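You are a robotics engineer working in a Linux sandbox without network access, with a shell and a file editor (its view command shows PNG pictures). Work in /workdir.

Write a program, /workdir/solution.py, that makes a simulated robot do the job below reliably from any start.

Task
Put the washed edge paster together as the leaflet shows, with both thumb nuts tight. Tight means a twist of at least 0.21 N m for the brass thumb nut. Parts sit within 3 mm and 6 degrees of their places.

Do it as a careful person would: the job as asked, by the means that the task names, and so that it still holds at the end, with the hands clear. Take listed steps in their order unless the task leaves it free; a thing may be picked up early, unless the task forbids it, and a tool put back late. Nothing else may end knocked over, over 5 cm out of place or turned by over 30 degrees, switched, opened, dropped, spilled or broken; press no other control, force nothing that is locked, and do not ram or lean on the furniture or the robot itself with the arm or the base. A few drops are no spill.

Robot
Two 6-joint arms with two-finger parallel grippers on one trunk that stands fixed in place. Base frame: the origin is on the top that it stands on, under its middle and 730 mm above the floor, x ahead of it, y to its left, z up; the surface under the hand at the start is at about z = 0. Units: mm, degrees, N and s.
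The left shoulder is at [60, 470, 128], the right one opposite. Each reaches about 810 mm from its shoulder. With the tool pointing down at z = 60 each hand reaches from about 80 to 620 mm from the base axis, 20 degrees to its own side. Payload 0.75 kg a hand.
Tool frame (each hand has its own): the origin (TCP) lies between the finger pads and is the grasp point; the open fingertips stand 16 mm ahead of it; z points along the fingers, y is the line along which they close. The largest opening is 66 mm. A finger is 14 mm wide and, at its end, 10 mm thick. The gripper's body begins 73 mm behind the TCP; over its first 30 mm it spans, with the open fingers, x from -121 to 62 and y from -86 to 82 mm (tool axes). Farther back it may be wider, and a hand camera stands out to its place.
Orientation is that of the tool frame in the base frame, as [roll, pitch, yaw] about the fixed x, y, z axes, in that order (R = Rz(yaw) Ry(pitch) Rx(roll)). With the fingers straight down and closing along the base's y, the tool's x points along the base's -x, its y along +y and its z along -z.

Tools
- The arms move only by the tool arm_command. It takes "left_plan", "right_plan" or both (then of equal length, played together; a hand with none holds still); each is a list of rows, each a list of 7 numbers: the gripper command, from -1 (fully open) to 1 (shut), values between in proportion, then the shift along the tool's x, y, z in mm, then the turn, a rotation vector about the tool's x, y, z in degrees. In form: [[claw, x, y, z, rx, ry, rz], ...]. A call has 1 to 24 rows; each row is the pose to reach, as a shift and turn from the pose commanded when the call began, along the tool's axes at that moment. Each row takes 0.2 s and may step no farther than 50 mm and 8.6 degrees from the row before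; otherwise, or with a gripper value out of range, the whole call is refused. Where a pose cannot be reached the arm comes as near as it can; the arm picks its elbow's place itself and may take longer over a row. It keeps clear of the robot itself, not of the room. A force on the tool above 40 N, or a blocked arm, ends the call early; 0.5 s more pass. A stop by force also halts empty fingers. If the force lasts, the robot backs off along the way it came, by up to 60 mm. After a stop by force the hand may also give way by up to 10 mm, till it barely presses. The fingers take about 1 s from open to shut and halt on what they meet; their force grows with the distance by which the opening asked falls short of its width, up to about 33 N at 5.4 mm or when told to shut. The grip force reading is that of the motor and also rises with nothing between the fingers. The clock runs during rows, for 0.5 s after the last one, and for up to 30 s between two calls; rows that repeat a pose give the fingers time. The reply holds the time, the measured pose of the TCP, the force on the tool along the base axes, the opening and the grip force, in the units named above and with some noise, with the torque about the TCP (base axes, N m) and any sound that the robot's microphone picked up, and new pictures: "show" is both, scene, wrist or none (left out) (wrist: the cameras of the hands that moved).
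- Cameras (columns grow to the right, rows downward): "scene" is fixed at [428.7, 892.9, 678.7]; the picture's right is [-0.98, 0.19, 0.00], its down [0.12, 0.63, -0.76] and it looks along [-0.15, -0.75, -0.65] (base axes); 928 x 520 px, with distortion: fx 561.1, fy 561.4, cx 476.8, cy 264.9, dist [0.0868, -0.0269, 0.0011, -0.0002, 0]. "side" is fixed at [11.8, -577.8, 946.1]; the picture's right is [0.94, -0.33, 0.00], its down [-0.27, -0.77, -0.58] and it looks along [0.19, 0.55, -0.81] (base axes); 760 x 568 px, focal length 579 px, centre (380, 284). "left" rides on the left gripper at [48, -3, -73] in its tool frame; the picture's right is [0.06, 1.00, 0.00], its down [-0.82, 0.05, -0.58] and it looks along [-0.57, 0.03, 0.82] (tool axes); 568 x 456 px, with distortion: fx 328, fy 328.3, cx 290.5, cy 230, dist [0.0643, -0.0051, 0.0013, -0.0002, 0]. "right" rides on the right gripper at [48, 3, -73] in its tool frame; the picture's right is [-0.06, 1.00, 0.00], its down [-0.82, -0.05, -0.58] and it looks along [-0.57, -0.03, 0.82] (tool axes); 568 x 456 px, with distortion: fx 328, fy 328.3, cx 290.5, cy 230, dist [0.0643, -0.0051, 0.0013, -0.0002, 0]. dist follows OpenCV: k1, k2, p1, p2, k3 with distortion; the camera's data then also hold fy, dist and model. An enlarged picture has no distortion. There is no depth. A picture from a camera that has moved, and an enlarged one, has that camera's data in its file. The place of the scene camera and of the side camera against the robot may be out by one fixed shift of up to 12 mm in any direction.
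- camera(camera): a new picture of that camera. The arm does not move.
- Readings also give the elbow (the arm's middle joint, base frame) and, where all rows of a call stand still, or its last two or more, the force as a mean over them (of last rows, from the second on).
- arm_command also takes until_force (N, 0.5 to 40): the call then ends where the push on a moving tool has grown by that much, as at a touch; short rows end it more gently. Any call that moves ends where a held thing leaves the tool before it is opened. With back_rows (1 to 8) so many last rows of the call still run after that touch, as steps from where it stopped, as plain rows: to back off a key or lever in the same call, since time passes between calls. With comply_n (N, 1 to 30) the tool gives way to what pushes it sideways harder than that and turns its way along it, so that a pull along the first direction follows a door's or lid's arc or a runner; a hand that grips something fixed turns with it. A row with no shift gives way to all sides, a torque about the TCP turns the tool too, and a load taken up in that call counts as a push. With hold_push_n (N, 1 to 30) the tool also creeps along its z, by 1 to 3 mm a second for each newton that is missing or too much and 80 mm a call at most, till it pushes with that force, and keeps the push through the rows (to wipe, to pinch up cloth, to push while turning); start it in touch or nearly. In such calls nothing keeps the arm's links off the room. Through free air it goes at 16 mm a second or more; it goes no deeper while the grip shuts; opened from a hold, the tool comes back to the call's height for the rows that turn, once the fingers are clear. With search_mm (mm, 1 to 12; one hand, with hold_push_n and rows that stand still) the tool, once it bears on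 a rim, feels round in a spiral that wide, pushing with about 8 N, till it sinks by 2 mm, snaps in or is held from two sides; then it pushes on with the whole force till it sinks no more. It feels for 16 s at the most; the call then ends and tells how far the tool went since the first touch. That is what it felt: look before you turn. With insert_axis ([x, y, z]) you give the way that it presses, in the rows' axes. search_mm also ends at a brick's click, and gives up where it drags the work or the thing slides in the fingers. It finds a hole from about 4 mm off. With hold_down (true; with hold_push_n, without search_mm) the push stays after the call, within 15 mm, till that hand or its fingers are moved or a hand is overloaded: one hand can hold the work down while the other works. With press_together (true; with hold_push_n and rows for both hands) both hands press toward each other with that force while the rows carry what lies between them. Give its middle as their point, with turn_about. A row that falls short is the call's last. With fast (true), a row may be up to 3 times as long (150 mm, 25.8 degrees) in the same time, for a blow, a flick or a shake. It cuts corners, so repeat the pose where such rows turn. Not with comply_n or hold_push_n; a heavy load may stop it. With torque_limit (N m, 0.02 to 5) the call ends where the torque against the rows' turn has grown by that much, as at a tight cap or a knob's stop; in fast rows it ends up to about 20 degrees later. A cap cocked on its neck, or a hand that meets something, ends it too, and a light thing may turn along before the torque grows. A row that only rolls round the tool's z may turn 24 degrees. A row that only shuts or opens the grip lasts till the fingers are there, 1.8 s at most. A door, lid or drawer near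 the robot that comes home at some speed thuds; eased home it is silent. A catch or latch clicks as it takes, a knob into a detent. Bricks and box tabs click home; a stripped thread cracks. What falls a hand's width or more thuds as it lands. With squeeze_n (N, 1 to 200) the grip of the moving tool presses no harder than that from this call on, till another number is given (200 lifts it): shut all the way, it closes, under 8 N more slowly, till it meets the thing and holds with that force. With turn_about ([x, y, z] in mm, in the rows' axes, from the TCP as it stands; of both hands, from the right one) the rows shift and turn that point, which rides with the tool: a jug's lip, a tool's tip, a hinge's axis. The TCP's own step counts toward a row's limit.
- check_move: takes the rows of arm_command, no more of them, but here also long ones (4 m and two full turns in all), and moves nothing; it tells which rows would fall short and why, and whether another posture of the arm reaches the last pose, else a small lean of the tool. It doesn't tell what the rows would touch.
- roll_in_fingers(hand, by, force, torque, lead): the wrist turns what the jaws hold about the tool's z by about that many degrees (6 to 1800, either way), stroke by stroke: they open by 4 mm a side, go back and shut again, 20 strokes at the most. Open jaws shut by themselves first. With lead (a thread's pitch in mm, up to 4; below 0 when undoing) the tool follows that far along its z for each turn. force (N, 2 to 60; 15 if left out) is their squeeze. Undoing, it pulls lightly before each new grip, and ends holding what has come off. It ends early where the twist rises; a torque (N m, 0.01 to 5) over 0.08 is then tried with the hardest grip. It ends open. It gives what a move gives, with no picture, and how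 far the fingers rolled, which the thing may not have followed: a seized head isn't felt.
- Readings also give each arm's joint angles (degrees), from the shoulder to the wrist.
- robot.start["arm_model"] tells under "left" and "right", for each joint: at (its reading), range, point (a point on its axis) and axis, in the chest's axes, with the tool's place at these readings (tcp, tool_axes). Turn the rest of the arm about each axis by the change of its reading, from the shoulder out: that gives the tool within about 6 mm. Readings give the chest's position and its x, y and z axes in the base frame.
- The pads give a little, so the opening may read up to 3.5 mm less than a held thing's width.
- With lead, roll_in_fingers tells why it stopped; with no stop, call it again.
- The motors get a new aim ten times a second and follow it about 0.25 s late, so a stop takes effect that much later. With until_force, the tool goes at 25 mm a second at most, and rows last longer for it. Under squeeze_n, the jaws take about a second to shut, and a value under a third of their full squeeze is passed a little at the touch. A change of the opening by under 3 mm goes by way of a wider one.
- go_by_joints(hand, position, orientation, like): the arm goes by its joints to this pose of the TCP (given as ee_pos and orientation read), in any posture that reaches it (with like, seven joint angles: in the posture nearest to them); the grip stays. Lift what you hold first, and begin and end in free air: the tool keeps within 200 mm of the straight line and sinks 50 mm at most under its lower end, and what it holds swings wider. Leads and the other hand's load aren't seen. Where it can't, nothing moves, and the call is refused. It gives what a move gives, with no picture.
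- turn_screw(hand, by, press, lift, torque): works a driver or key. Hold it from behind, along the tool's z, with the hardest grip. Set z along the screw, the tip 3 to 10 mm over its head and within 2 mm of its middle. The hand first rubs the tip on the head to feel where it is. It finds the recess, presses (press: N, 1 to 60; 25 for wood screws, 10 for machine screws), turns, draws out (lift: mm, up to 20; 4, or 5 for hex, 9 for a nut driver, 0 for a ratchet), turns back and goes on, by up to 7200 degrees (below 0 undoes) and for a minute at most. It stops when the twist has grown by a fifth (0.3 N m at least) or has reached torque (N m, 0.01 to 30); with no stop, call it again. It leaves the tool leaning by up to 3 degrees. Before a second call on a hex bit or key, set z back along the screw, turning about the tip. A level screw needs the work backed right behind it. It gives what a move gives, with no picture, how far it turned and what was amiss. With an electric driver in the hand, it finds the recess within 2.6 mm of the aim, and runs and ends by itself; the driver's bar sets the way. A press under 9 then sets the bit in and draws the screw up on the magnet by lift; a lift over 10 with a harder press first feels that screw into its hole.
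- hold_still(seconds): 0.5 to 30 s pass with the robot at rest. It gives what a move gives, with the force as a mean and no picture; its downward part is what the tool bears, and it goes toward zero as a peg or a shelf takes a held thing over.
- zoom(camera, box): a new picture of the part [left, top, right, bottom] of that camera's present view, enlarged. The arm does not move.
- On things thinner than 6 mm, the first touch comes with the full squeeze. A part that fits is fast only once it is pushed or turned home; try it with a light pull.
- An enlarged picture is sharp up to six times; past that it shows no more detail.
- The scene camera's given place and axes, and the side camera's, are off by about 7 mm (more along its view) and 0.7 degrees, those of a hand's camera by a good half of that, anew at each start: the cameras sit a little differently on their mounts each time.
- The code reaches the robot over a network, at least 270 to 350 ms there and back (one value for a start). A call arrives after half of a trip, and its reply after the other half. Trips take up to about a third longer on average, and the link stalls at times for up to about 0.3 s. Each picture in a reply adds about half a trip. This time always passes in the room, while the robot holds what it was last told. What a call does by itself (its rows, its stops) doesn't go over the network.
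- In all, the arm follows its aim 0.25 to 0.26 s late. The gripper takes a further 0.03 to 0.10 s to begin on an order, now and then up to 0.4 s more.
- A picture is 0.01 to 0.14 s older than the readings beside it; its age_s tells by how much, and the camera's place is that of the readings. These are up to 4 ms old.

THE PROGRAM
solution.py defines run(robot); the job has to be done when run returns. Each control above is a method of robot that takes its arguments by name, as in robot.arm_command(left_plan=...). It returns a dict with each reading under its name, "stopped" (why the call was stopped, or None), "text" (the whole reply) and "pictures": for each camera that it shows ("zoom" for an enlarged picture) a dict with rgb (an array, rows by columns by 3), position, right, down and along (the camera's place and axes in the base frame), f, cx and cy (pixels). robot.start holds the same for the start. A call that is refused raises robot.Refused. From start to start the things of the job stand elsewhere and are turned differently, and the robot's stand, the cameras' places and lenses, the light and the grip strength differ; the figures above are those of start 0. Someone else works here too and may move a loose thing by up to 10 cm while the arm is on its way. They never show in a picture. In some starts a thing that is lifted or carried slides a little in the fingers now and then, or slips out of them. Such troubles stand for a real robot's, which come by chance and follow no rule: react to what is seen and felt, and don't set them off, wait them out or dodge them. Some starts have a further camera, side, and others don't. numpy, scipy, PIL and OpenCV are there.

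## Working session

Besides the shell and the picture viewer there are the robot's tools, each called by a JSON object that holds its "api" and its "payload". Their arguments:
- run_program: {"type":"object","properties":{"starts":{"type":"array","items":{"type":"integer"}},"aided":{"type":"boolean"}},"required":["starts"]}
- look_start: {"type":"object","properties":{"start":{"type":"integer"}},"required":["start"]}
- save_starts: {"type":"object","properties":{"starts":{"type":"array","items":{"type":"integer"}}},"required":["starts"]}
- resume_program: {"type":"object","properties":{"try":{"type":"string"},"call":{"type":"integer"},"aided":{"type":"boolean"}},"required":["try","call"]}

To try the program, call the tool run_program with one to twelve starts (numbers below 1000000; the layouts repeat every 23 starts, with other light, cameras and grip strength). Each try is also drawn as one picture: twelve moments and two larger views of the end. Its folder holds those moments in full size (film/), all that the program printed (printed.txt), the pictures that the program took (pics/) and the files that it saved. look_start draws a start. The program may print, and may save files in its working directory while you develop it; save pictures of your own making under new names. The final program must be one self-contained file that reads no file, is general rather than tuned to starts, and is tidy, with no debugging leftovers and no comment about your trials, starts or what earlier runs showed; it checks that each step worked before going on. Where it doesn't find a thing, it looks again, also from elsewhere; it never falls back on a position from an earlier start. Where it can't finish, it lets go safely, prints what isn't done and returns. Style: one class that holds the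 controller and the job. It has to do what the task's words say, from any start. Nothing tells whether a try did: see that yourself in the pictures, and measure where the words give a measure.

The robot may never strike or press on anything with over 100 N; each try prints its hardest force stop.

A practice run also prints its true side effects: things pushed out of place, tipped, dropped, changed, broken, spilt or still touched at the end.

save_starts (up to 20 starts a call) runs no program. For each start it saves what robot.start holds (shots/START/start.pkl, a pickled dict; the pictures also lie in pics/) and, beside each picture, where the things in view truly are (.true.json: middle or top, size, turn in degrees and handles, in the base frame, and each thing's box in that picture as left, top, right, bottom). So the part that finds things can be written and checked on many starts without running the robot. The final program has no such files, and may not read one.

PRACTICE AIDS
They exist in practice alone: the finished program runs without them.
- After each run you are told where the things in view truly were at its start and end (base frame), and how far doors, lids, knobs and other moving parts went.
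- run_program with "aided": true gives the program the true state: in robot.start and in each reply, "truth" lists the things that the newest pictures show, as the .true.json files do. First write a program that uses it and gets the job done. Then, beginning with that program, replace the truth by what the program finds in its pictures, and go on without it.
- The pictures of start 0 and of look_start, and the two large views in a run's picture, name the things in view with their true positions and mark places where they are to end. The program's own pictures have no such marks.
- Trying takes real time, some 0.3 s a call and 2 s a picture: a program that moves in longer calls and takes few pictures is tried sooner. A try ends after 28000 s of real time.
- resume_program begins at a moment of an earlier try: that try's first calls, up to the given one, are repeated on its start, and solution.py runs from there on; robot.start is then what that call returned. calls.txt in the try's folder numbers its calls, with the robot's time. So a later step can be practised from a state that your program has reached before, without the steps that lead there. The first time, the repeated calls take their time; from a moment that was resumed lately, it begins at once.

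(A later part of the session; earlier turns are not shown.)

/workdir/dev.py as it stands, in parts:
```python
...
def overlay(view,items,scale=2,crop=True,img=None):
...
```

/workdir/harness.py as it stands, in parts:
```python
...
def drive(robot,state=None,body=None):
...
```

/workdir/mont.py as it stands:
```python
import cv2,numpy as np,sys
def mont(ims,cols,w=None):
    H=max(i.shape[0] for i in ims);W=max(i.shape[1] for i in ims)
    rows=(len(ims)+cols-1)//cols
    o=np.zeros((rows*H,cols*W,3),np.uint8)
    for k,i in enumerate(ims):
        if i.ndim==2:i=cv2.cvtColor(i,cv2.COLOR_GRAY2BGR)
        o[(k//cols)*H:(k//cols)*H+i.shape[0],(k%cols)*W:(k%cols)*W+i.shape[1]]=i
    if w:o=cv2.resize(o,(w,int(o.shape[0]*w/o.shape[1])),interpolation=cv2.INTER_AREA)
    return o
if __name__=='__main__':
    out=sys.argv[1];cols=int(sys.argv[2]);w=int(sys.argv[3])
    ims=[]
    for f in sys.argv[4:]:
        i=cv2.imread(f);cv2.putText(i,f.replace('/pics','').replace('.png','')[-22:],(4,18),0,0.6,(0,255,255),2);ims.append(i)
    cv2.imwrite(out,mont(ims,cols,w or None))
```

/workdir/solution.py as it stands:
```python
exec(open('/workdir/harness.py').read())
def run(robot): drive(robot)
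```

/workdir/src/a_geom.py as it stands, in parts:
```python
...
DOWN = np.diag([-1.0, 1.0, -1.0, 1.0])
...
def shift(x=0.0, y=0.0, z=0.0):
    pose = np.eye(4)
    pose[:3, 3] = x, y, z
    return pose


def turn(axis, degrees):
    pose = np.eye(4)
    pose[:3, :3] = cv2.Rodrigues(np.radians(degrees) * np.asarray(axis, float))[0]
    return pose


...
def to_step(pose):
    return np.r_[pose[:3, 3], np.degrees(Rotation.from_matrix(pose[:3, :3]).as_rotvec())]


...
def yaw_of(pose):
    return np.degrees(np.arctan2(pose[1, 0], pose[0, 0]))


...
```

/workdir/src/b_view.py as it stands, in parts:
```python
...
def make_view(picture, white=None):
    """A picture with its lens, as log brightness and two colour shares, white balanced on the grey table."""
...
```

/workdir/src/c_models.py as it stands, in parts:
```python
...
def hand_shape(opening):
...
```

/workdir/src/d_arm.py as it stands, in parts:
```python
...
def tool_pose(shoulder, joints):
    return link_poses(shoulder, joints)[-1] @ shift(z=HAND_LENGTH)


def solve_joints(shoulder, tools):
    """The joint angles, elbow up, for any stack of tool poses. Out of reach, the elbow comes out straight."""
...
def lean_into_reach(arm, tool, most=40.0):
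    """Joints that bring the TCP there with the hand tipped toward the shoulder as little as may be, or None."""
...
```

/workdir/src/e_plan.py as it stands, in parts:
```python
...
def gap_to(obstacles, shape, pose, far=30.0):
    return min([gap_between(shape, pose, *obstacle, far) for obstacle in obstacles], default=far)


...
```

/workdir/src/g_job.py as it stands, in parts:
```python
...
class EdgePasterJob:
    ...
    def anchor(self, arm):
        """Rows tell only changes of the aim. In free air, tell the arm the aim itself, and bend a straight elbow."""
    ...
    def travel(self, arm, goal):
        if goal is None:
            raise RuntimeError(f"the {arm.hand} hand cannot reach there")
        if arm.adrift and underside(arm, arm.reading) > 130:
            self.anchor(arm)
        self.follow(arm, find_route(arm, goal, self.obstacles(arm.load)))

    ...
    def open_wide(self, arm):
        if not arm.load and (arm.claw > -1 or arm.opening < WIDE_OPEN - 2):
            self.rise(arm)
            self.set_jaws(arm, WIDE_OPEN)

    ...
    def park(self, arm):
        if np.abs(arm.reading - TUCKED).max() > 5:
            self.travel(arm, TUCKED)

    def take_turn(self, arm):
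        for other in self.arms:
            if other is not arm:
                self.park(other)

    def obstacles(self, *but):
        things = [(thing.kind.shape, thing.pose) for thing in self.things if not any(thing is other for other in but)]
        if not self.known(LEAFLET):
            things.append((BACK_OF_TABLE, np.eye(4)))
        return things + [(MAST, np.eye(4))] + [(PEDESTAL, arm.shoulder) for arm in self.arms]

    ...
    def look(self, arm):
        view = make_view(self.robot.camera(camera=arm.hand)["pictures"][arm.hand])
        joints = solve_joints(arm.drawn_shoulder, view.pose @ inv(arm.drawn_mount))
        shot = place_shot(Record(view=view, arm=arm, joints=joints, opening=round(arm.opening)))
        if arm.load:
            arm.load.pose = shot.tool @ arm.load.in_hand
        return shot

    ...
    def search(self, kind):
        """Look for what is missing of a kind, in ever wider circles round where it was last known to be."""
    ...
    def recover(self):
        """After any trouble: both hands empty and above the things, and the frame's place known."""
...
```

```bash
cd /workdir && python3 mont.py v/a.jpg 2 1500 runs/045_start129/pics/605_right.png runs/045_start129/pics/603_right.png runs/045_start129/pics/599_right.png runs/045_start129/film/11_1247s.png; ls runs/045_start129/pics | tail -14 | tr '\n' ' '; grep -n "toward_body\|PEDESTAL" *.py | head -20
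```

```text
519_right.json 519_right.png 530_right.json 530_right.png 534_right.json 534_right.png 593_right.json 593_right.png 599_right.json 599_right.png 603_right.json 603_right.png 605_right.json 605_right.png harness.py:28:FIXED={'tips':OPEN_TIPS,'mast':MAST,'pedestal':PEDESTAL,**{n:k.shape for n,k in KINDS.items()}}
mc.py:5:    return all(gap_between(h,raised(tool,z),MAST,np.eye(4))>(13 if z<1 else 3) and gap_between(h,raised(tool,z),PEDESTAL,arm.shoulder)>22 for z in (0,40))
mc.py:28:            o=min(obs,key=lambda o:gap_between(kind.shape,q,*o));hit='mast' if o[0] is MAST else 'ped' if o[0] is PEDESTAL else [k.name for k in NAMES.values() if k.shape is o[0]][0];break
p4.py:42:    supports = [(shape, inv(pose)) for shape, pose, _ in screens if shape is not MAST and shape is not PEDESTAL]
t19.py:4:  scr=[(MAST,np.eye(4),0)]+[(PEDESTAL,a.shoulder,0) for a in arms];print('==',st)
t20.py:3:scr=[(MAST,np.eye(4),0)]+[(PEDESTAL,a.shoulder,0) for a in arms]+[(t.kind.shape,t.pose,1) for t in tr if t.kind in(FRAME,LEAFLET,FEED_TABLE,WIPER)];sh=shots[1:7]+shots[14:20]
t36.py:17:for name,S,shape in(('ped',near,PEDESTAL),('mast',mast,MAST)):
t42.py:9:        job=Record(things=[t for t in T if t.kind not in(KEEPER,LEAFLET)]);base=[(MAST,np.eye(4),.7)]+[(PEDESTAL,a.shoulder,.7) for a in arms]
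t42.py:11:        job,n=first_state(run);shots=load_shots(run,job,0,n);base=[(MAST,np.eye(4),.7)]+[(PEDESTAL,a.shoulder,.7) for a in job.arms]
```

View /workdir/v/a.jpg

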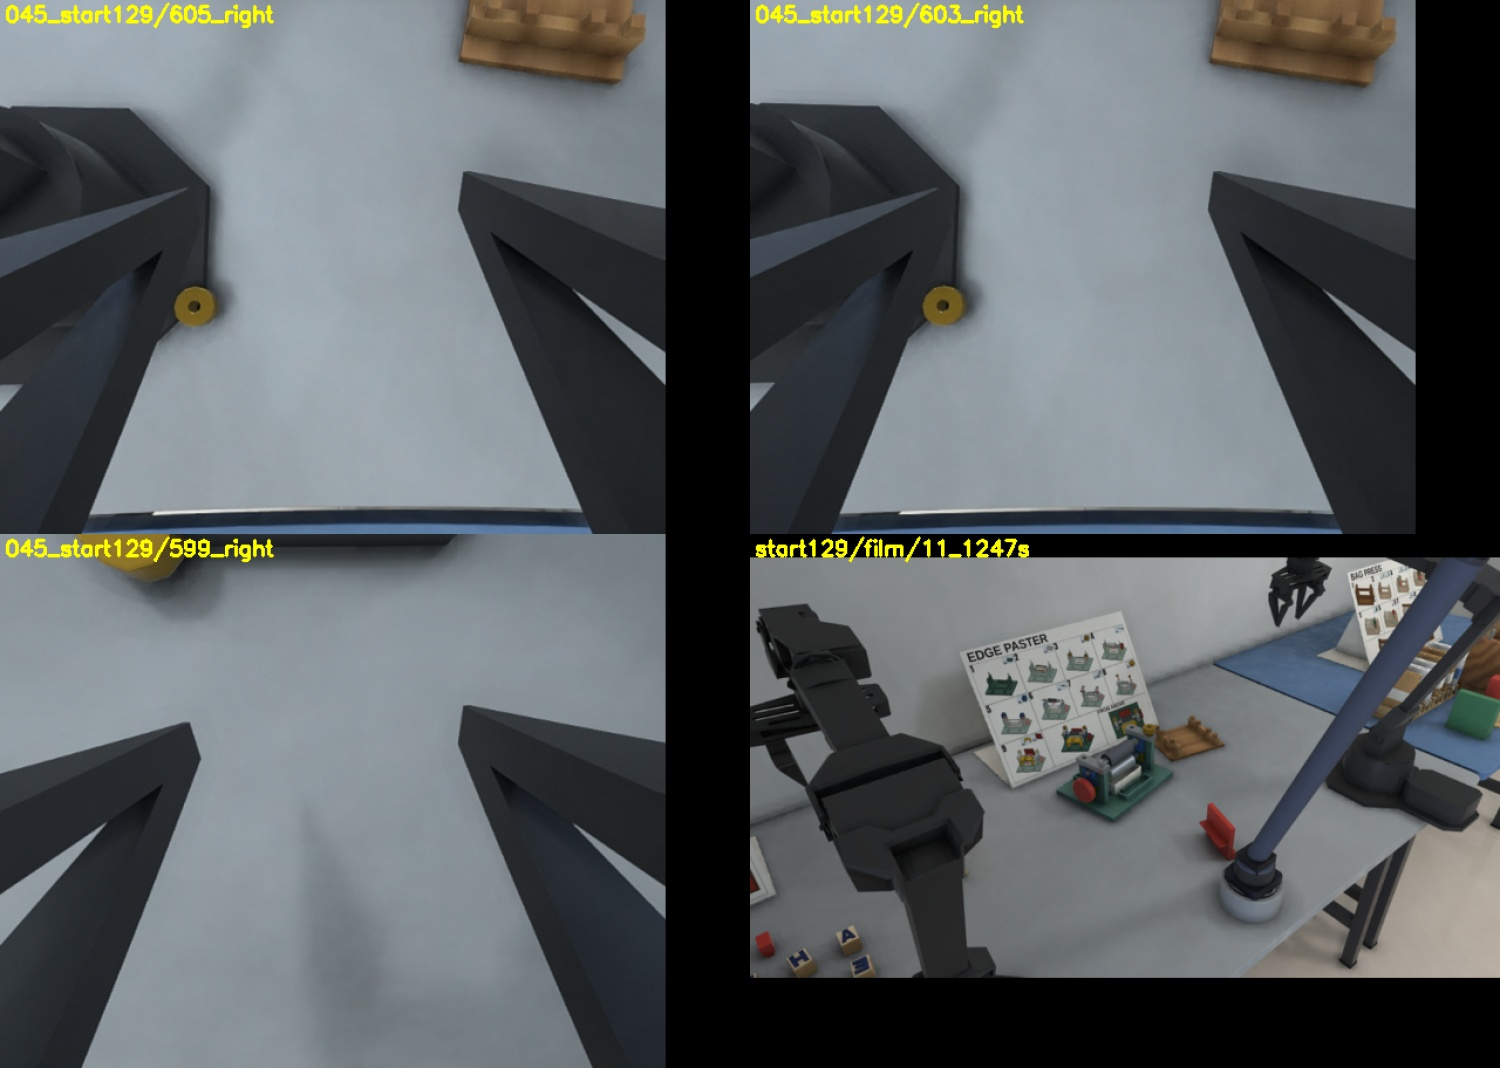

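```bash
cd /workdir && cat t36.py; ls -t *.py | head -30 | tr '\n' ' '; grep -l check_move *.py; grep check_move -A3 runs/045_start129/replies.txt | tail -20 | cut -c1-300; sed -n '700,712p' runs/045_start129/replies.txt | cut -c1-400
```

```text
exec(open('/workdir/dev.py').read())
import re,collections
D=[]
for f in glob.glob('runs/033*/cm.pkl'):D+=pickle.load(open(f,'rb'))
why=collections.Counter();B=[];F=[]
for hand,claw,path,text in D:
    m=re.search(r'\(row (\d+): ([^;]+); short by ([\d.]+) mm and ([\d.]+)',text);why[m[2] if m else 'ok']+=1
    op=round(33*(1-claw))
    if not m: F+=[(hand,op,T) for T in path[3:]]
    elif 'body' in m[2] and int(m[1])>4:
        k=int(m[1])-1;B.append((hand,op,raised(path[k],min(float(m[3]),10.0)),float(m[3]),'again' if f'{len(path)} (' not in text else ''));F+=[(hand,op,T) for T in path[3:k-1]]
print(why)
pickle.dump((B,F),open('cm_sets.pkl','wb'))
def rel(hand,T):return T[:2,3]-SH[hand][:2]
near=[b for b in B if np.linalg.norm(rel(b[0],b[2]))<240];mast=[b for b in B if np.linalg.norm(rel(b[0],b[2]))>=240]
print(len(near),len(mast),collections.Counter(b[4] for b in B))
for name,S,shape in(('ped',near,PEDESTAL),('mast',mast,MAST)):
    g=np.array([gap_between(hand_shape(op),T,shape,shift(*SH[h]) if name=='ped' else np.eye(4),150) for h,op,T,*_ in S]);print(name,np.percentile(g,[0,5,25,50,75,95,100]))
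import matplotlib;matplotlib.use('Agg');import matplotlib.pyplot as plt
fig,ax=plt.subplots(2,2,figsize=(14,11))
for k,(S,isped) in enumerate(((near,1),(mast,0))):
    P=np.array([np.r_[(rel(h,T) if isped else T[:2,3])*(1,1 if h=='left' else -1),T[2,3],T[2,2],op] for h,op,T,*_ in S]);up=P[:,3]<-.999
    Q=np.array([np.r_[(rel(h,T) if isped else T[:2,3])*(1,1 if h=='left' else -1),T[2,3],T[2,2]] for h,op,T in F if (np.linalg.norm(rel(h,T))<240)==isped and T[2,2]<-.999])
    ax[k,0].plot(np.hypot(Q[:,0],Q[:,1]),Q[:,2],'.',c='.8',ms=2);ax[k,0].scatter(np.hypot(P[up,0],P[up,1]),P[up,2],c=P[up,4],s=14,zorder=3)
    Q=Q[Q[:,2]<21];ax[k,1].plot(Q[:,0],Q[:,1],'x',c='.6');plt.colorbar(ax[k,1].scatter(P[up,0],P[up,1],c=P[up,2],s=25,zorder=3));ax[k,1].axis('equal')
plt.tight_layout();plt.savefig('v/a.jpg',dpi=90)
solution.py t50.py mc.py e5.py mcv.py drops.py sm.py tw.py t49.py build.py t48.py p4.py p3.py cases.py harness.py e4.py t47.py p2.py t46.py p1.py t45.py stub.py e3.py slides.py t44.py t42.py t43.py t41.py t40.py t39.py e2.py
410 truth [{"name": "edge paster frame", "centre": [400.0, -23.0, 59.0], "yaw": 103.0, "tilt": 0, "foot_top_z": [0.0, 119.0]}, {"name": "white paste trough", "centre": [392.0, -25.0, 27.0], "yaw": 103.0, "tilt": 0, "foot_top_z": [14.0, 40.0]}, {"name": "brass bearing", "centre": [374.0, 51.0, 46.0], "yaw": 103.0, "tilt": 0, "foot_top_z": [34.0, 58.0]}, {"name": "blue bearing", "centre": [375.0, 51
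411 arm_command t=775.8 left pos=[240.6, -91.8, 33.8] F=[0.7, -2.5, 3.1] op=35.9 gf=0.0 stop=None 
411 truth [{"name": "edge paster frame", "centre": [400.0, -23.0, 59.0], "yaw": 103.0, "tilt": 0, "foot_top_z": [0.0, 119.0]}, {"name": "white paste trough", "centre": [392.0, -25.0, 27.0], "yaw": 103.0, "tilt": 0, "foot_top_z": [14.0, 40.0]}, {"name": "brass bearing", "centre": [374.0, 51.0, 46.0], "yaw": 103.0, "tilt": 0, "foot_top_z": [34.0, 58.0]}, {"name": "blue bearing", "centre": [375.0, 51
412 arm_command t=776.9 left pos=[239.5, -91.6, 27.2] F=[1.6, -3.3, 3.6] op=35.9 gf=0.1 stop=None 
412 truth [{"name": "edge paster frame", "centre": [400.0, -23.0, 59.0], "yaw": 103.0, "tilt": 0, "foot_top_z": [0.0, 119.0]}, {"name": "white paste trough", "centre": [392.0, -25.0, 27.0], "yaw": 103.0, "tilt": 0, "foot_top_z": [14.0, 40.0]}, {"name": "brass bearing", "centre": [374.0, 51.0, 46.0], "yaw": 103.0, "tilt": 0, "foot_top_z": [34.0, 58.0]}, {"name": "blue bearing", "centre": [375.0, 51
413 arm_command t=778.0 left pos=[239.3, -90.8, 21.4] F=[-6.2, 16.1, 0.5] op=35.9 gf=0.1 stop=None 
413 truth [{"name": "edge paster frame", "centre": [400.0, -23.0, 59.0], "yaw": 103.0, "tilt": 0, "foot_top_z": [0.0, 119.0]}, {"name": "white paste trough", "centre": [392.0, -25.0, 27.0], "yaw": 103.0, "tilt": 0, "foot_top_z": [14.0, 40.0]}, {"name": "brass bearing", "centre": [374.0, 51.0, 46.0], "yaw": 103.0, "tilt": 0, "foot_top_z": [34.0, 58.0]}, {"name": "blue bearing", "centre": [375.0, 51
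414 arm_command t=779.1 left pos=[240.0, -92.9, 19.2] F=[2.7, -7.9, 1.8] op=35.9 gf=0.1 stop=None 
414 truth [{"name": "edge paster frame", "centre": [400.0, -23.0, 59.0], "yaw": 103.0, "tilt": 0, "foot_top_z": [0.0, 119.0]}, {"name": "white paste trough", "centre": [392.0, -25.0, 27.0], "yaw": 103.0, "tilt": 0, "foot_top_z": [14.0, 40.0]}, {"name": "brass bearing", "centre": [374.0, 51.0, 46.0], "yaw": 103.0, "tilt": 0, "foot_top_z": [34.0, 58.0]}, {"name": "blue bearing", "centre": [375.0, 51
415 arm_command t=780.3 left pos=[240.0, -92.8, 19.0] F=[-1.0, 4.2, 0.6] op=20.8 gf=29.3 stop=None 
415 truth [{"name": "edge paster frame", "centre": [400.0, -23.0, 59.0], "yaw": 103.0, "tilt": 0, "foot_top_z": [0.0, 119.0]}, {"name": "white paste trough", "centre": [392.0, -25.0, 27.0], "yaw": 103.0, "tilt": 0, "foot_top_z": [14.0, 40.0]}, {"name": "brass bearing", "centre": [374.0, 51.0, 46.0], "yaw": 103.0, "tilt": 0, "foot_top_z": [34.0, 58.0]}, {"name": "blue bearing", "centre": [375.0, 51
416 arm_command t=782.7 left pos=[240.3, -92.2, 40.9] F=[2.0, -4.6, -3.9] op=20.8 gf=28.2 stop=None 
416 truth [{"name": "edge paster frame", "centre": [400.0, -23.0, 59.0], "yaw": 103.0, "tilt": 0, "foot_top_z": [0.0, 119.0]}, {"name": "white paste trough", "centre": [392.0, -25.0, 27.0], "yaw": 103.0, "tilt": 0, "foot_top_z": [14.0, 40.0]}, {"name": "brass bearing", "centre": [374.0, 51.0, 46.0], "yaw": 103.0, "tilt": 0, "foot_top_z": [34.0, 58.0]}, {"name": "blue bearing", "centre": [375.0, 51
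```

```bash
cd /workdir && cat > e6.py <<'E'
exec(open('/workdir/harness.py').read())
import re
CAP[0]=5000
def body(job):
    arm=job.arms[1];job.park(arm);job.anchor(arm);out=[]
    for bearing in (0,-22.5,-45,45,80):
      for slant in (0,15,30,45,60):
        for roll in (0,90,180):
          for op,z in ((42,6),(0,6),(0,18),(66,6)) if bearing in (0,-22.5) else ((42,6),):
            def pose(r,z): return shift(*arm.drawn_shoulder[:2,3])@turn(Z,bearing)@shift(r,0,z)@turn(Y,slant)@turn(Z,roll)@DOWN@shift(z=-FINGERTIP)
            rs=np.arange(175,85,-5.0);T=[pose(r,z) for r in rs]
            j0=solve_joints(arm.drawn_shoulder,pose(200,60))
            path=[tool_pose(arm.drawn_shoulder,j) for j in np.linspace(arm.aim,j0,7)[1:]]+T
            back=inv(tool_pose(arm.drawn_shoulder,arm.aim))
            try: text=job.robot.r.check_move(right_plan=[[1-op/33]+to_step(back@p).tolist() for p in path])['text']
            except job.robot.Refused as e: text='refused '+str(e)
            out.append((bearing,slant,roll,op,z,text,[solve_joints(arm.drawn_shoulder,t) for t in T]))
    pickle.dump(out,open('ped.pkl','wb'))
def run(robot): drive(robot,body=body)
E
cp e6.py solution.py; pkill -f mc.py; awk '{print $2}' mc3.txt | sort | uniq -c; grep -v " move " mc3.txt
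```

```text
      6 drag
    233 move
      5 push
539 push trough rest 2 hit None lay 5 [-12.  90.] 3s
606 drag thumb_nut rest 0 hit frame lay 16 [316. -89.] 72s
658 drag brass_bearing rest 0 hit None lay 10 [638. 224.] 4s
675 push brass_bearing rest 1 hit None lay 15 [433. 103.] 4s
707 drag keeper_plate rest 1 hit frame lay 7 [353. -72.] 13s
710 push brass_bearing rest 2 hit leaflet lay 9 [511.  27.] 5s
713 drag blue_bearing rest 3 hit ped lay 11 [174. 419.] 12s
755 push thumb_nut rest 1 hit None lay 11 [  34. -311.] 28s
779 drag blue_bearing rest 0 hit None lay 16 [171. 413.] 8s
789 push brass_bearing rest 2 hit None lay 12 [79.  8.] 5s
793 drag keeper_plate rest 0 hit frame lay 13 [230. -11.] 33s
```

{"api": "run_program", "payload": {"starts": [129], "aided": true}}

```text
start 129: the program ran to its end; ended at 67 s after 168 calls; force stops 0; side effects: none; picture: runs/046_start129/film.png
truly, at the start (base frame, mm): edge paster frame middle [400.0, -23.0, 59.0], turned 103.0 degrees; white paste trough middle [232.0, 171.0, 13.0], turned -117.0 degrees; brass bearing middle [446.0, 214.0, 12.0], turned 132.0 degrees; blue bearing middle [319.0, 424.0, 17.0], turned 5.0 degrees; keeper plate middle [241.0, -92.0, 6.0], turned -91.0 degrees; brass bearing middle [73.0, 185.0, 12.0], turned 58.0 degrees; blue bearing middle [127.0, 20.0, 17.0], turned -71.0 degrees; keeper plate middle [276.0, -316.0, 6.0], turned -12.0 degrees; steel paste roller middle [399.0, -267.0, 34.0], turned -101.0 degrees; grey rubber roller middle [247.0, -291.0, 15.0], turned 71.0 degrees; red paste wiper middle [122.0, -47.0, 38.0], turned 164.0 degrees; yellow feed table middle [408.0, 347.0, 39.0], turned -24.0 degrees; brass thumb nut middle [236.0,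 -147.0, 9.0], turned -133.0 degrees; brass thumb nut middle [222.0, -465.0, 9.0], turned 140.0 degrees; roller cradle middle [435.0, -264.0, 18.0], turned -101.0 degrees; leaflet middle [624.0, -50.0, 133.0], turned -90.0 degrees
truly, at the end (base frame, mm): edge paster frame middle [400.0, -23.0, 59.0], turned 103.0 degrees; white paste trough middle [232.0, 171.0, 13.0], turned -117.0 degrees; brass bearing middle [446.0, 214.0, 12.0], turned 132.0 degrees; blue bearing middle [319.0, 424.0, 17.0], turned 5.0 degrees; keeper plate middle [241.0, -92.0, 6.0], turned -91.0 degrees; brass bearing middle [73.0, 185.0, 12.0], turned 58.0 degrees; blue bearing middle [127.0, 20.0, 17.0], turned -71.0 degrees; keeper plate middle [276.0, -316.0, 6.0], turned -12.0 degrees; steel paste roller middle [399.0, -267.0, 34.0], turned -101.0 degrees; grey rubber roller middle [247.0, -291.0, 15.0], turned 71.0 degrees; red paste wiper middle [122.0, -47.0, 38.0], turned 164.0 degrees; yellow feed table middle [408.0, 347.0, 39.0], turned -24.0 degrees; brass thumb nut middle [236.0, -147.0, 9.0], turned -133.0 degrees; brass thumb nut middle [222.0, -465.0, 9.0], turned 140.0 degrees; roller cradle middle [435.0, -264.0, 18.0], turned -101.0 degrees; brown bag bundle middle [190.0, -750.0, 71.0], turned -90.0 degrees
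 
real 64 cpu 1 calls 3
```

```bash
cd /workdir && cat > t51.py <<'E'
import pickle,re,numpy as np
D=pickle.load(open('runs/046_start129/ped.pkl','rb'))
print(D[0][5][:900])
rs=np.arange(175,85,-5.0)
T={}
for b,s,roll,op,z,text,J in D:
    m=re.search(r'\(row (\d+): ([^;]+); short by ([\d.]+) mm and ([\d.]+)',text)
    if not m: v='ok' if 'refused' not in text else 'ref'
    else:
        k=int(m[1])-7
        v=(f'{rs[k]+min(float(m[3]),5):.0f}' if k>=0 else f'pre{k}')+('' if 'body' in m[2] else '*')
    T.setdefault((b,op,z,roll),[]).append(v)
for k,v in T.items(): print(k,v)
E
python3 t51.py
```

```text
right hand would fall short: row 16, 17, 18, 19, 20, 21, 22, 23, 24 (row 16: the arm would meet the robot's body; short by 8.0 mm and 0.0 degrees; no clear posture reaches the last pose from here)
(0, 42, 6, 0) ['135', '120', '105', '95', 'ok']
(0, 0, 6, 0) ['135', '120', '105', '95', 'ok']
(0, 0, 18, 0) ['135', '120', '110', '105', '100']
(0, 66, 6, 0) ['135', '120', '105', '95', 'ok']
(0, 42, 6, 90) ['170', '155', '140', '140', '130']
(0, 0, 6, 90) ['170', '155', '140', '140', '130']
(0, 0, 18, 90) ['170', '155', '145', '140', '130']
(0, 66, 6, 90) ['170', '155', '140', '140', '130']
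(0, 42, 6, 180) ['pre-1*', 'pre-1*', 'pre-1*', 'pre-1*', 'pre-1*']
(0, 0, 6, 180) ['pre-1*', 'pre-1*', 'pre-1*', 'pre-1*', 'pre-1*']
(0, 0, 18, 180) ['pre-1*', 'pre-1*', 'pre-1*', 'pre-1*', 'pre-1*']
(0, 66, 6, 180) ['pre-1*', 'pre-1*', 'pre-1*', 'pre-1*', 'pre-1*']
(-22.5, 42, 6, 0) ['140', '120', '105', '95', 'ok']
(-22.5, 0, 6, 0) ['140', '120', '105', '95', 'ok']
(-22.5, 0, 18, 0) ['139', '120', '110', '109', '100']
(-22.5, 66, 6, 0) ['140', '120', '105', '95', 'ok']
(-22.5, 42, 6, 90) ['180', '165', '150', '149', '140']
(-22.5, 0, 6, 90) ['180', '165', '150', '149', '140']
(-22.5, 0, 18, 90) ['180', '164', '155', '149', '140']
(-22.5, 66, 6, 90) ['180', '165', '150', '149', '140']
(-22.5, 42, 6, 180) ['pre-1*', 'pre-1*', 'pre-1*', 'pre-1*', 'pre-1*']
(-22.5, 0, 6, 180) ['pre-1*', 'pre-1*', 'pre-1*', 'pre-1*', 'pre-1*']
(-22.5, 0, 18, 180) ['pre-1*', 'pre-1*', 'pre-1*', 'pre-1*', 'pre-1*']
(-22.5, 66, 6, 180) ['pre-1*', 'pre-1*', 'pre-1*', 'pre-1*', 'pre-1*']
(-45, 42, 6, 0) ['139', '123', '105', '95', 'ok']
(-45, 42, 6, 90) ['175', '164', '150', '148', '139']
(-45, 42, 6, 180) ['pre-1*', 'pre-1*', 'pre-1*', 'pre-1*', 'pre-1*']
(45, 42, 6, 0) ['138', '120', '105', '95', 'ok']
(45, 42, 6, 90) ['179', '163', '150', '148', '139']
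(45, 42, 6, 180) ['pre-2*', 'pre-2*', 'pre-2*', 'pre-2*', 'pre-2*']
(80, 42, 6, 0) ['130', '115', '100', 'ok', 'ok']
(80, 42, 6, 90) ['169', '153', '140', '135', '125']
(80, 42, 6, 180) ['pre-2*', 'pre-2*', 'pre-2*', 'pre-2*', 'pre-2*']
```

```bash
cd /workdir && cat src/a_geom.py | sed -n 1,182p | grep -n "def " ; grep -n -A8 "^def peg\|^def circle" src/a_geom.py; cat > solution.py <<'E'
exec(open('/workdir/harness.py').read())
CAP[0]=5000
def body(job):
    arm=job.arms[1];out=[]
    for a in job.arms[::-1]:
      job.take_turn(a);job.open_wide(a)
      for bearing,r,slant,z in ((-25,135,40,70),(0,135,50,60),(45,135,45,70),(80,140,35,90),(20,170,10,150),(-10,180,60,70)):
        if a.hand=='left': bearing=-bearing
        T=shift(*a.shoulder[:2,3])@turn(Z,bearing)@shift(r+20,0,z)@turn(Y,slant)@DOWN@shift(z=-FINGERTIP)
        j=lean_into_reach(a,T)
        if j is None or gap_to([o for o in job.obstacles() if o[0] is not PEDESTAL],hand_shape(66),T)<15: continue
        try:
            job.travel(a,j);s=job.look(a);out.append((job.robot.n,a.hand,s.camera,s.tool,a.shoulder,s.view.rgb,{k:v for k,v in vars(s.view).items() if k in('focal','centre','dist','size','white')}))
        except RuntimeError as e: print('Trouble',e);job.recover()
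    pickle.dump(out,open('pedpics.pkl','wb'))
def run(robot): drive(robot,state='/workdir/runs/045_start129/f/state550.pkl',body=body)
E
```

```text
17:def shift(x=0.0, y=0.0, z=0.0):
23:def turn(axis, degrees):
29:def turned_about(point, axis, degrees):
33:def inv(pose):
40:def carry(pose, points):
44:def from_step(step):
51:def to_step(pose):
55:def unit(vectors):
59:def yaw_of(pose):
63:def flattened(pose):
68:def wrap(degrees):
74:def solid(corners, colour=None, rounding=0.0):
79:def block(xs, ys, zs, colour=None, rounding=0.0):
83:def circle(radius, sides):
88:def peg(x, y, profile, colour=None, sides=16):
93:def drum(profile, colour, sides=24):
98:def faces_and_edges(corners):
110:def depth_inside(shape, points):
116:def make_shape(solids, rims=(), spacing=1.0, coarse=5.0):
122:    def add_edge(a, b, normal_a, normal_b, rounding, colour):
160:def gap_between(shape_a, pose_a, shape_b, pose_b, far=30.0):
173:def hidden_by(shape, eye, points, margin=0.0):
83:def circle(radius, sides):
84-    angles = np.arange(sides) * 2 * np.pi / sides
85-    return radius * np.c_[np.cos(angles), np.sin(angles)]
86-
87-
88:def peg(x, y, profile, colour=None, sides=16):
89-    """An upright round solid; profile lists (z, radius)."""
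90-    return solid([(x + a, y + b, z) for z, r in profile for a, b in circle(r, sides)], colour)
91-
92-
93-def drum(profile, colour, sides=24):
94-    """A round solid about the x axis; profile lists (x, radius)."""
95-    return solid([(x, a, b) for x, r in profile for a, b in circle(r, sides)], colour)
96-
```

{"api": "resume_program", "payload": {"try": "045_start129", "call": 550, "aided": true}}

```text
start 129: the program ran to its end; ended at 1070 s after 27 calls; force stops 0; side effects: none; picture: runs/047_start129/film.png
truly, at the start (base frame, mm): edge paster frame middle [400.0, -23.0, 59.0], turned 103.0 degrees; white paste trough middle [232.0, 171.0, 13.0], turned -117.0 degrees; brass bearing middle [446.0, 214.0, 12.0], turned 132.0 degrees; blue bearing middle [319.0, 424.0, 17.0], turned 5.0 degrees; keeper plate middle [241.0, -92.0, 6.0], turned -91.0 degrees; brass bearing middle [73.0, 185.0, 12.0], turned 58.0 degrees; blue bearing middle [127.0, 20.0, 17.0], turned -71.0 degrees; keeper plate middle [276.0, -316.0, 6.0], turned -12.0 degrees; steel paste roller middle [399.0, -267.0, 34.0], turned -101.0 degrees; grey rubber roller middle [247.0, -291.0, 15.0], turned 71.0 degrees; red paste wiper middle [122.0, -47.0, 38.0], turned 164.0 degrees; yellow feed table middle [408.0, 347.0, 39.0], turned -24.0 degrees; brass thumb nut middle [236.0, -147.0, 9.0], turned -133.0 degrees; brass thumb nut middle [222.0, -465.0, 9.0], turned 140.0 degrees; roller cradle middle [435.0, -264.0, 18.0], turned -101.0 degrees; leaflet middle [624.0, -50.0, 133.0], turned -90.0 degrees
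truly, at the end (base frame, mm): edge paster frame middle [400.0, -23.0, 59.0], turned 103.0 degrees; white paste trough middle [392.0, -26.0, 27.0], turned 103.0 degrees; brass bearing middle [374.0, 50.0, 46.0], turned 103.0 degrees; blue bearing middle [374.0, 51.0, 75.0], turned 103.0 degrees; keeper plate middle [375.0, 50.0, 99.0], turned -77.0 degrees; brass bearing middle [410.0, -102.0, 46.0], turned 103.0 degrees; blue bearing middle [410.0, -101.0, 75.0], turned -77.0 degrees; keeper plate middle [410.0, -100.0, 99.0], turned -77.0 degrees; steel paste roller middle [390.0, -15.0, 52.0], turned 103.0 degrees; grey rubber roller middle [392.0, -24.0, 86.0], turned 103.0 degrees; red paste wiper middle [122.0, -47.0, 38.0], turned 164.0 degrees; yellow feed table middle [408.0, 347.0, 39.0], turned -24.0 degrees; brass thumb nut middle [387.0, -106.0, 113.0], turned 21.0 degrees; letter e block middle [255.0, 536.0, 14.0], turned -96.0 degrees; letter a block middle [323.0, 536.0, 14.0], turned -90.0 degrees; letter n block middle [255.0, 598.0, 14.0], turned -1.0 degrees
 
real 34 cpu 1 calls 577
```

```bash
cd /workdir && export OMP_NUM_THREADS=1 OPENBLAS_NUM_THREADS=1 && cat > t52.py <<'E'
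exec(open('/workdir/harness.py').read())
D=pickle.load(open('runs/047_start129/pedpics.pkl','rb'));fs=[]
shape=eval(sys.argv[1]) if len(sys.argv)>1 else PEDESTAL
for n,h,cam,tool,sh,rgb,d in D:
    rgb=np.uint8(255*(rgb/255.)**0.55)
    v=make_view(dict(rgb=rgb,right=X,down=Y,along=Z,position=np.zeros(3),f=d['focal'][0],fy=d['focal'][1],cx=d['centre'][0]+.5,cy=d['centre'][1]+.5,dist=d['dist']),d['white'])
    S=shift(60,470*np.sign(sh[1,3]),128)
    im=overlay(v,[(shape,inv(cam)@sh,[])],1.0,False);cv2.imwrite(f'v/{n}.png',im);fs.append(f'v/{n}.png');print(n,h,cam[:3,3].round(),sh[:3,3].round(1),yaw_of(sh))
os.system('python3 mont.py v/a.jpg 4 2000 '+' '.join(fs))
E
python3 t52.py; grep truth runs/047_start129/replies.txt | python3 -c "
import sys,json
last={}
for l in sys.stdin:
    n,_,j=l.split(' ',2)
    for t in json.loads(j):
        if 'nut' in t['name']:
            c=tuple(round(v) for v in t['centre'])
            if c not in last and c[2]<30: print(n,t['name'],c,t.get('yaw'),t.get('tilt'));last[c]=1
"
```

```text
551 brass thumb nut (160, -521, 9) 150.0 0Traceback (most recent call last):
  File "/workdir/t52.py", line 8, in <module>
    im=overlay(v,[(shape,inv(cam)@sh,[])],1.0,False);cv2.imwrite(f'v/{n}.png',im);fs.append(f'v/{n}.png');print(n,h,cam[:3,3].round(),sh[:3,3].round(1),yaw_of(sh))
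  File "<string>", line 14, in overlay
  File "/workdir/src/b_view.py", line 90, in visible_edges
    edge, eye = shape.edge, inv(pose)[:3, 3]
                ^^^^^^^^^^
AttributeError: 'types.SimpleNamespace' object has no attribute 'edge'
```

View /workdir/v/a.jpg

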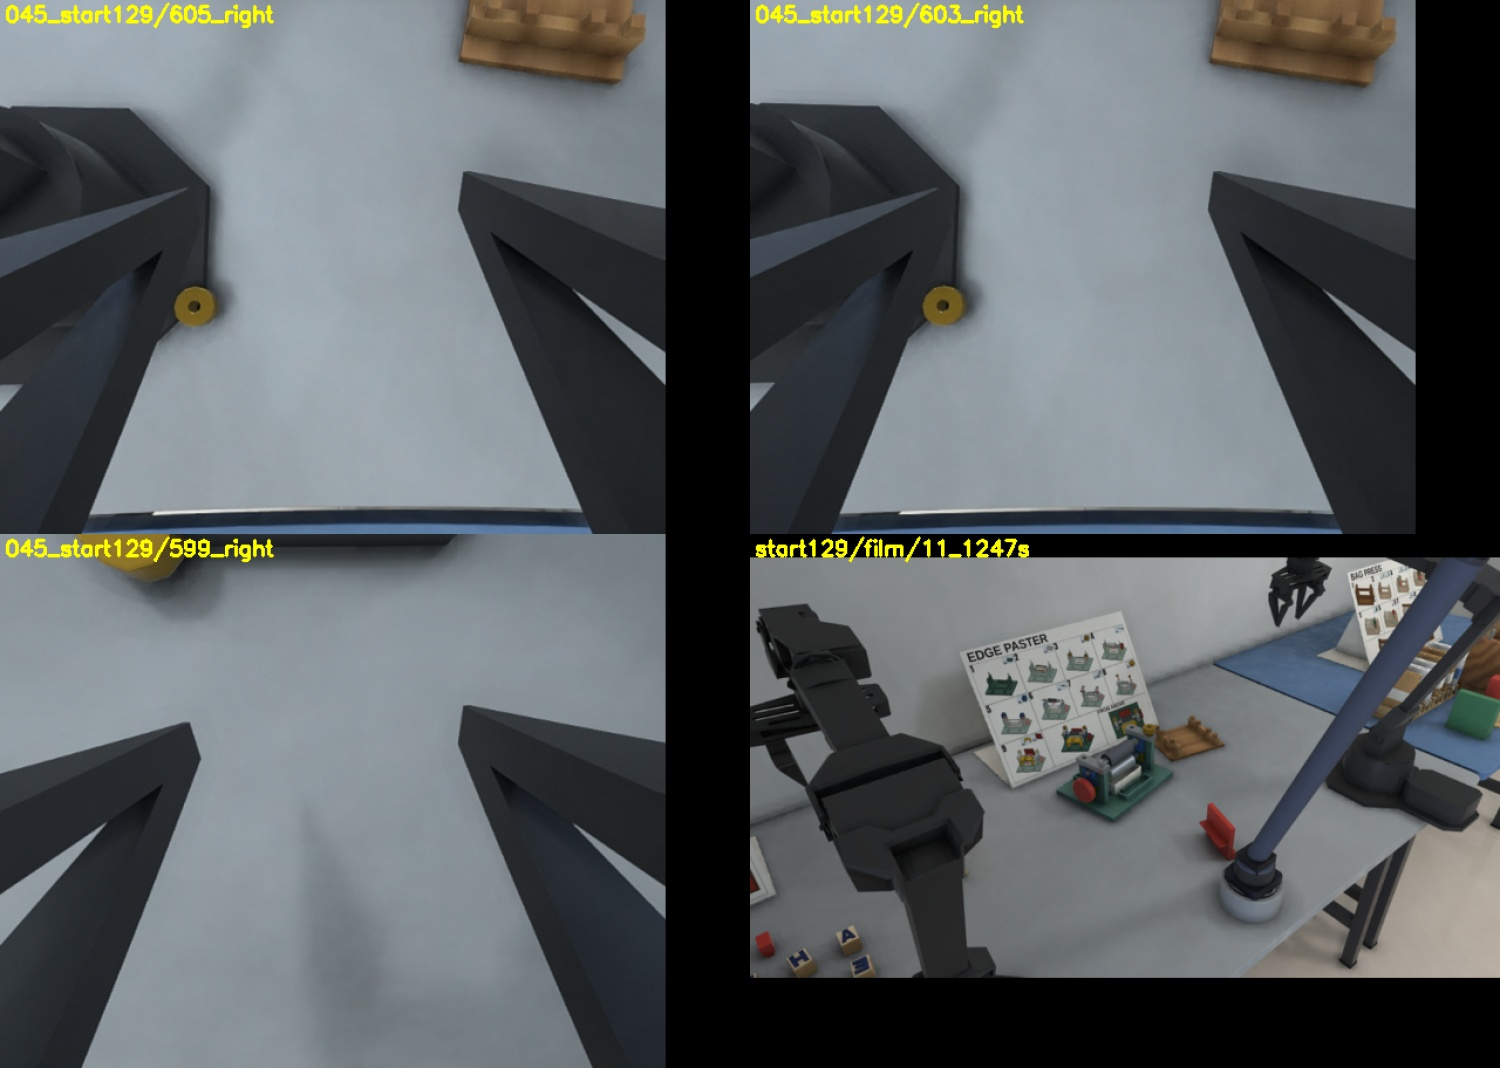

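```bash
cd /workdir && export OMP_NUM_THREADS=1 OPENBLAS_NUM_THREADS=1 && sed -n 110,182p src/a_geom.py; python3 t52.py "make_shape([solid([(a,b,z) for z in (-128,-118) for a,b in ((100,-45),(100,45),(45,100),(-100,100),(-100,-100),(45,-100))],'black')],spacing=3.0)"
```

```text
def depth_inside(shape, points):
    """How deep each point lies in the shape (below 0: about how far outside)."""
    height = shape.planes[:, :3] @ points.T + shape.planes[:, 3:]
    return -np.min([face.max(axis=0) for face in np.split(height, shape.first_plane[1:])], axis=0)


def make_shape(solids, rims=(), spacing=1.0, coarse=5.0):
    """Planes for ray and clearance tests, and points along the edges that a camera can see.

    rims are further outlines on its top or bottom, such as holes, as (corner points, colour)."""
    planes, rows, colours, wire = [], [], [], []

    def add_edge(a, b, normal_a, normal_b, rounding, colour):
        count = max(1, round(np.linalg.norm(b - a) / spacing))
        for share in (np.arange(count) + 0.5) / count:
            rows.append(np.r_[a + share * (b - a), unit(b - a), normal_a, normal_b, rounding])
            colours.append(colour)

    for part in solids:
        faces, edges = faces_and_edges(part.corners)
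        planes.append(faces)
        for edge in edges:
            wire.append(np.linspace(edge[0], edge[1], int(np.linalg.norm(edge[1] - edge[0]) / coarse) + 2))
            if part.colour:
                add_edge(*edge, part.rounding, part.colour)
    for outline, colour in rims:
        facing = Z if outline[0, 2] > 0 else -Z
        for a, b in zip(outline, np.roll(outline, -1, axis=0)):
            add_edge(a, b, facing, facing, -1.0, colour)
    corners = np.vstack([part.corners for part in solids])
    shape = Record(solids=solids, planes=np.vstack(planes), low=corners.min(axis=0), high=corners.max(axis=0),
                   first_plane=np.cumsum([0] + [len(p) for p in planes[:-1]]), corners=corners)
    wire = np.vstack(wire)
    shape.wire = wire[np.unique((wire / 2).round(), axis=0, return_index=True)[1]]
    shape.middle = (shape.low + shape.high) / 2
    shape.radius = np.linalg.norm(corners - shape.middle, axis=1).max()
    if rows:
        rows = np.array(rows)
        points, normal_a, normal_b, rim = rows[:, :3], rows[:, 6:9], rows[:, 9:12], rows[:, 12] < 0
        overlap = (normal_a * normal_b).sum(axis=1, keepdims=True)
        covered = sum(depth_inside(shape, points + 0.15 * face + 0.3 * unit(overlap * face - other)) > 0
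                      for face, other in ((normal_a, normal_b), (normal_b, normal_a)))
        keep = np.flatnonzero(rim | (covered == 0))
        keep = np.random.default_rng(0).permutation(keep)
        shape.edge = Record(point=points[keep], along=rows[keep, 3:6], normal_a=normal_a[keep],
                            normal_b=normal_b[keep], rounding=np.maximum(rows[keep, 12], 0), rim=rim[keep],
                            colour=np.array(colours)[keep])
    return shape


def gap_between(shape_a, pose_a, shape_b, pose_b, far=30.0):
    """About how far apart two shapes are; below 0 where they overlap, and at most far."""
    if np.linalg.norm(carry(pose_a, shape_a.middle) - carry(pose_b, shape_b.middle)) > (
            shape_a.radius + shape_b.radius + far):
        return far
    gap, between = far, inv(pose_b) @ pose_a
    for shape, points in ((shape_b, carry(between, shape_a.wire)), (shape_a, carry(inv(between), shape_b.wire))):
        points = points[((points > shape.low - gap) & (points < shape.high + gap)).all(axis=1)]
        if len(points):
            gap = min(gap, -depth_inside(shape, points).max())
    return gap


def hidden_by(shape, eye, points, margin=0.0):
    """Whether the shape, grown by margin, lies between the eye and each point (all in the shape's axes)."""
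    normals = shape.planes[:, :3].astype(np.float32)
    start = normals @ eye.astype(np.float32) + (shape.planes[:, 3] - margin).astype(np.float32)
    slope = (points - eye).astype(np.float32) @ normals.T
    slope[np.abs(slope) < 1e-6] = 1e-6
    cross = -start / slope
    enter = np.maximum.reduceat(np.where(slope < 0, cross, 0.0), shape.first_plane, axis=1)
    leave = np.minimum.reduceat(np.where(slope > 0, cross, 1.0), shape.first_plane, axis=1)
    return (enter < leave).any(axis=1)
553 right [ 223. -538.  166.] [  59.9 -468.2  128.2] 0.002088971908523706
555 right [ 254. -463.  151.] [  59.9 -468.2  128.2] 0.002088971908523706
557 right [ 188. -333.  164.] [  59.9 -468.2  128.2] 0.002088971908523706
559 right [  86. -297.  188.] [  59.9 -468.2  128.2] 0.002088971908523706
561 right [ 209. -408.  246.] [  59.9 -468.2  128.2] 0.002088971908523706
563 right [ 311. -507.  155.] [  59.9 -468.2  128.2] 0.002088971908523706
567 left [225. 539. 176.] [ 60.1 468.2 128.5] -0.001206369528014142
569 left [258. 461. 161.] [ 60.1 468.2 128.5] -0.001206369528014142
571 left [188. 333. 173.] [ 60.1 468.2 128.5] -0.001206369528014142
573 left [ 85. 296. 197.] [ 60.1 468.2 128.5] -0.001206369528014142
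575 left [206. 409. 255.] [ 60.1 468.2 128.5] -0.001206369528014142
577 left [317. 507. 163.] [ 60.1 468.2 128.5] -0.001206369528014142
```

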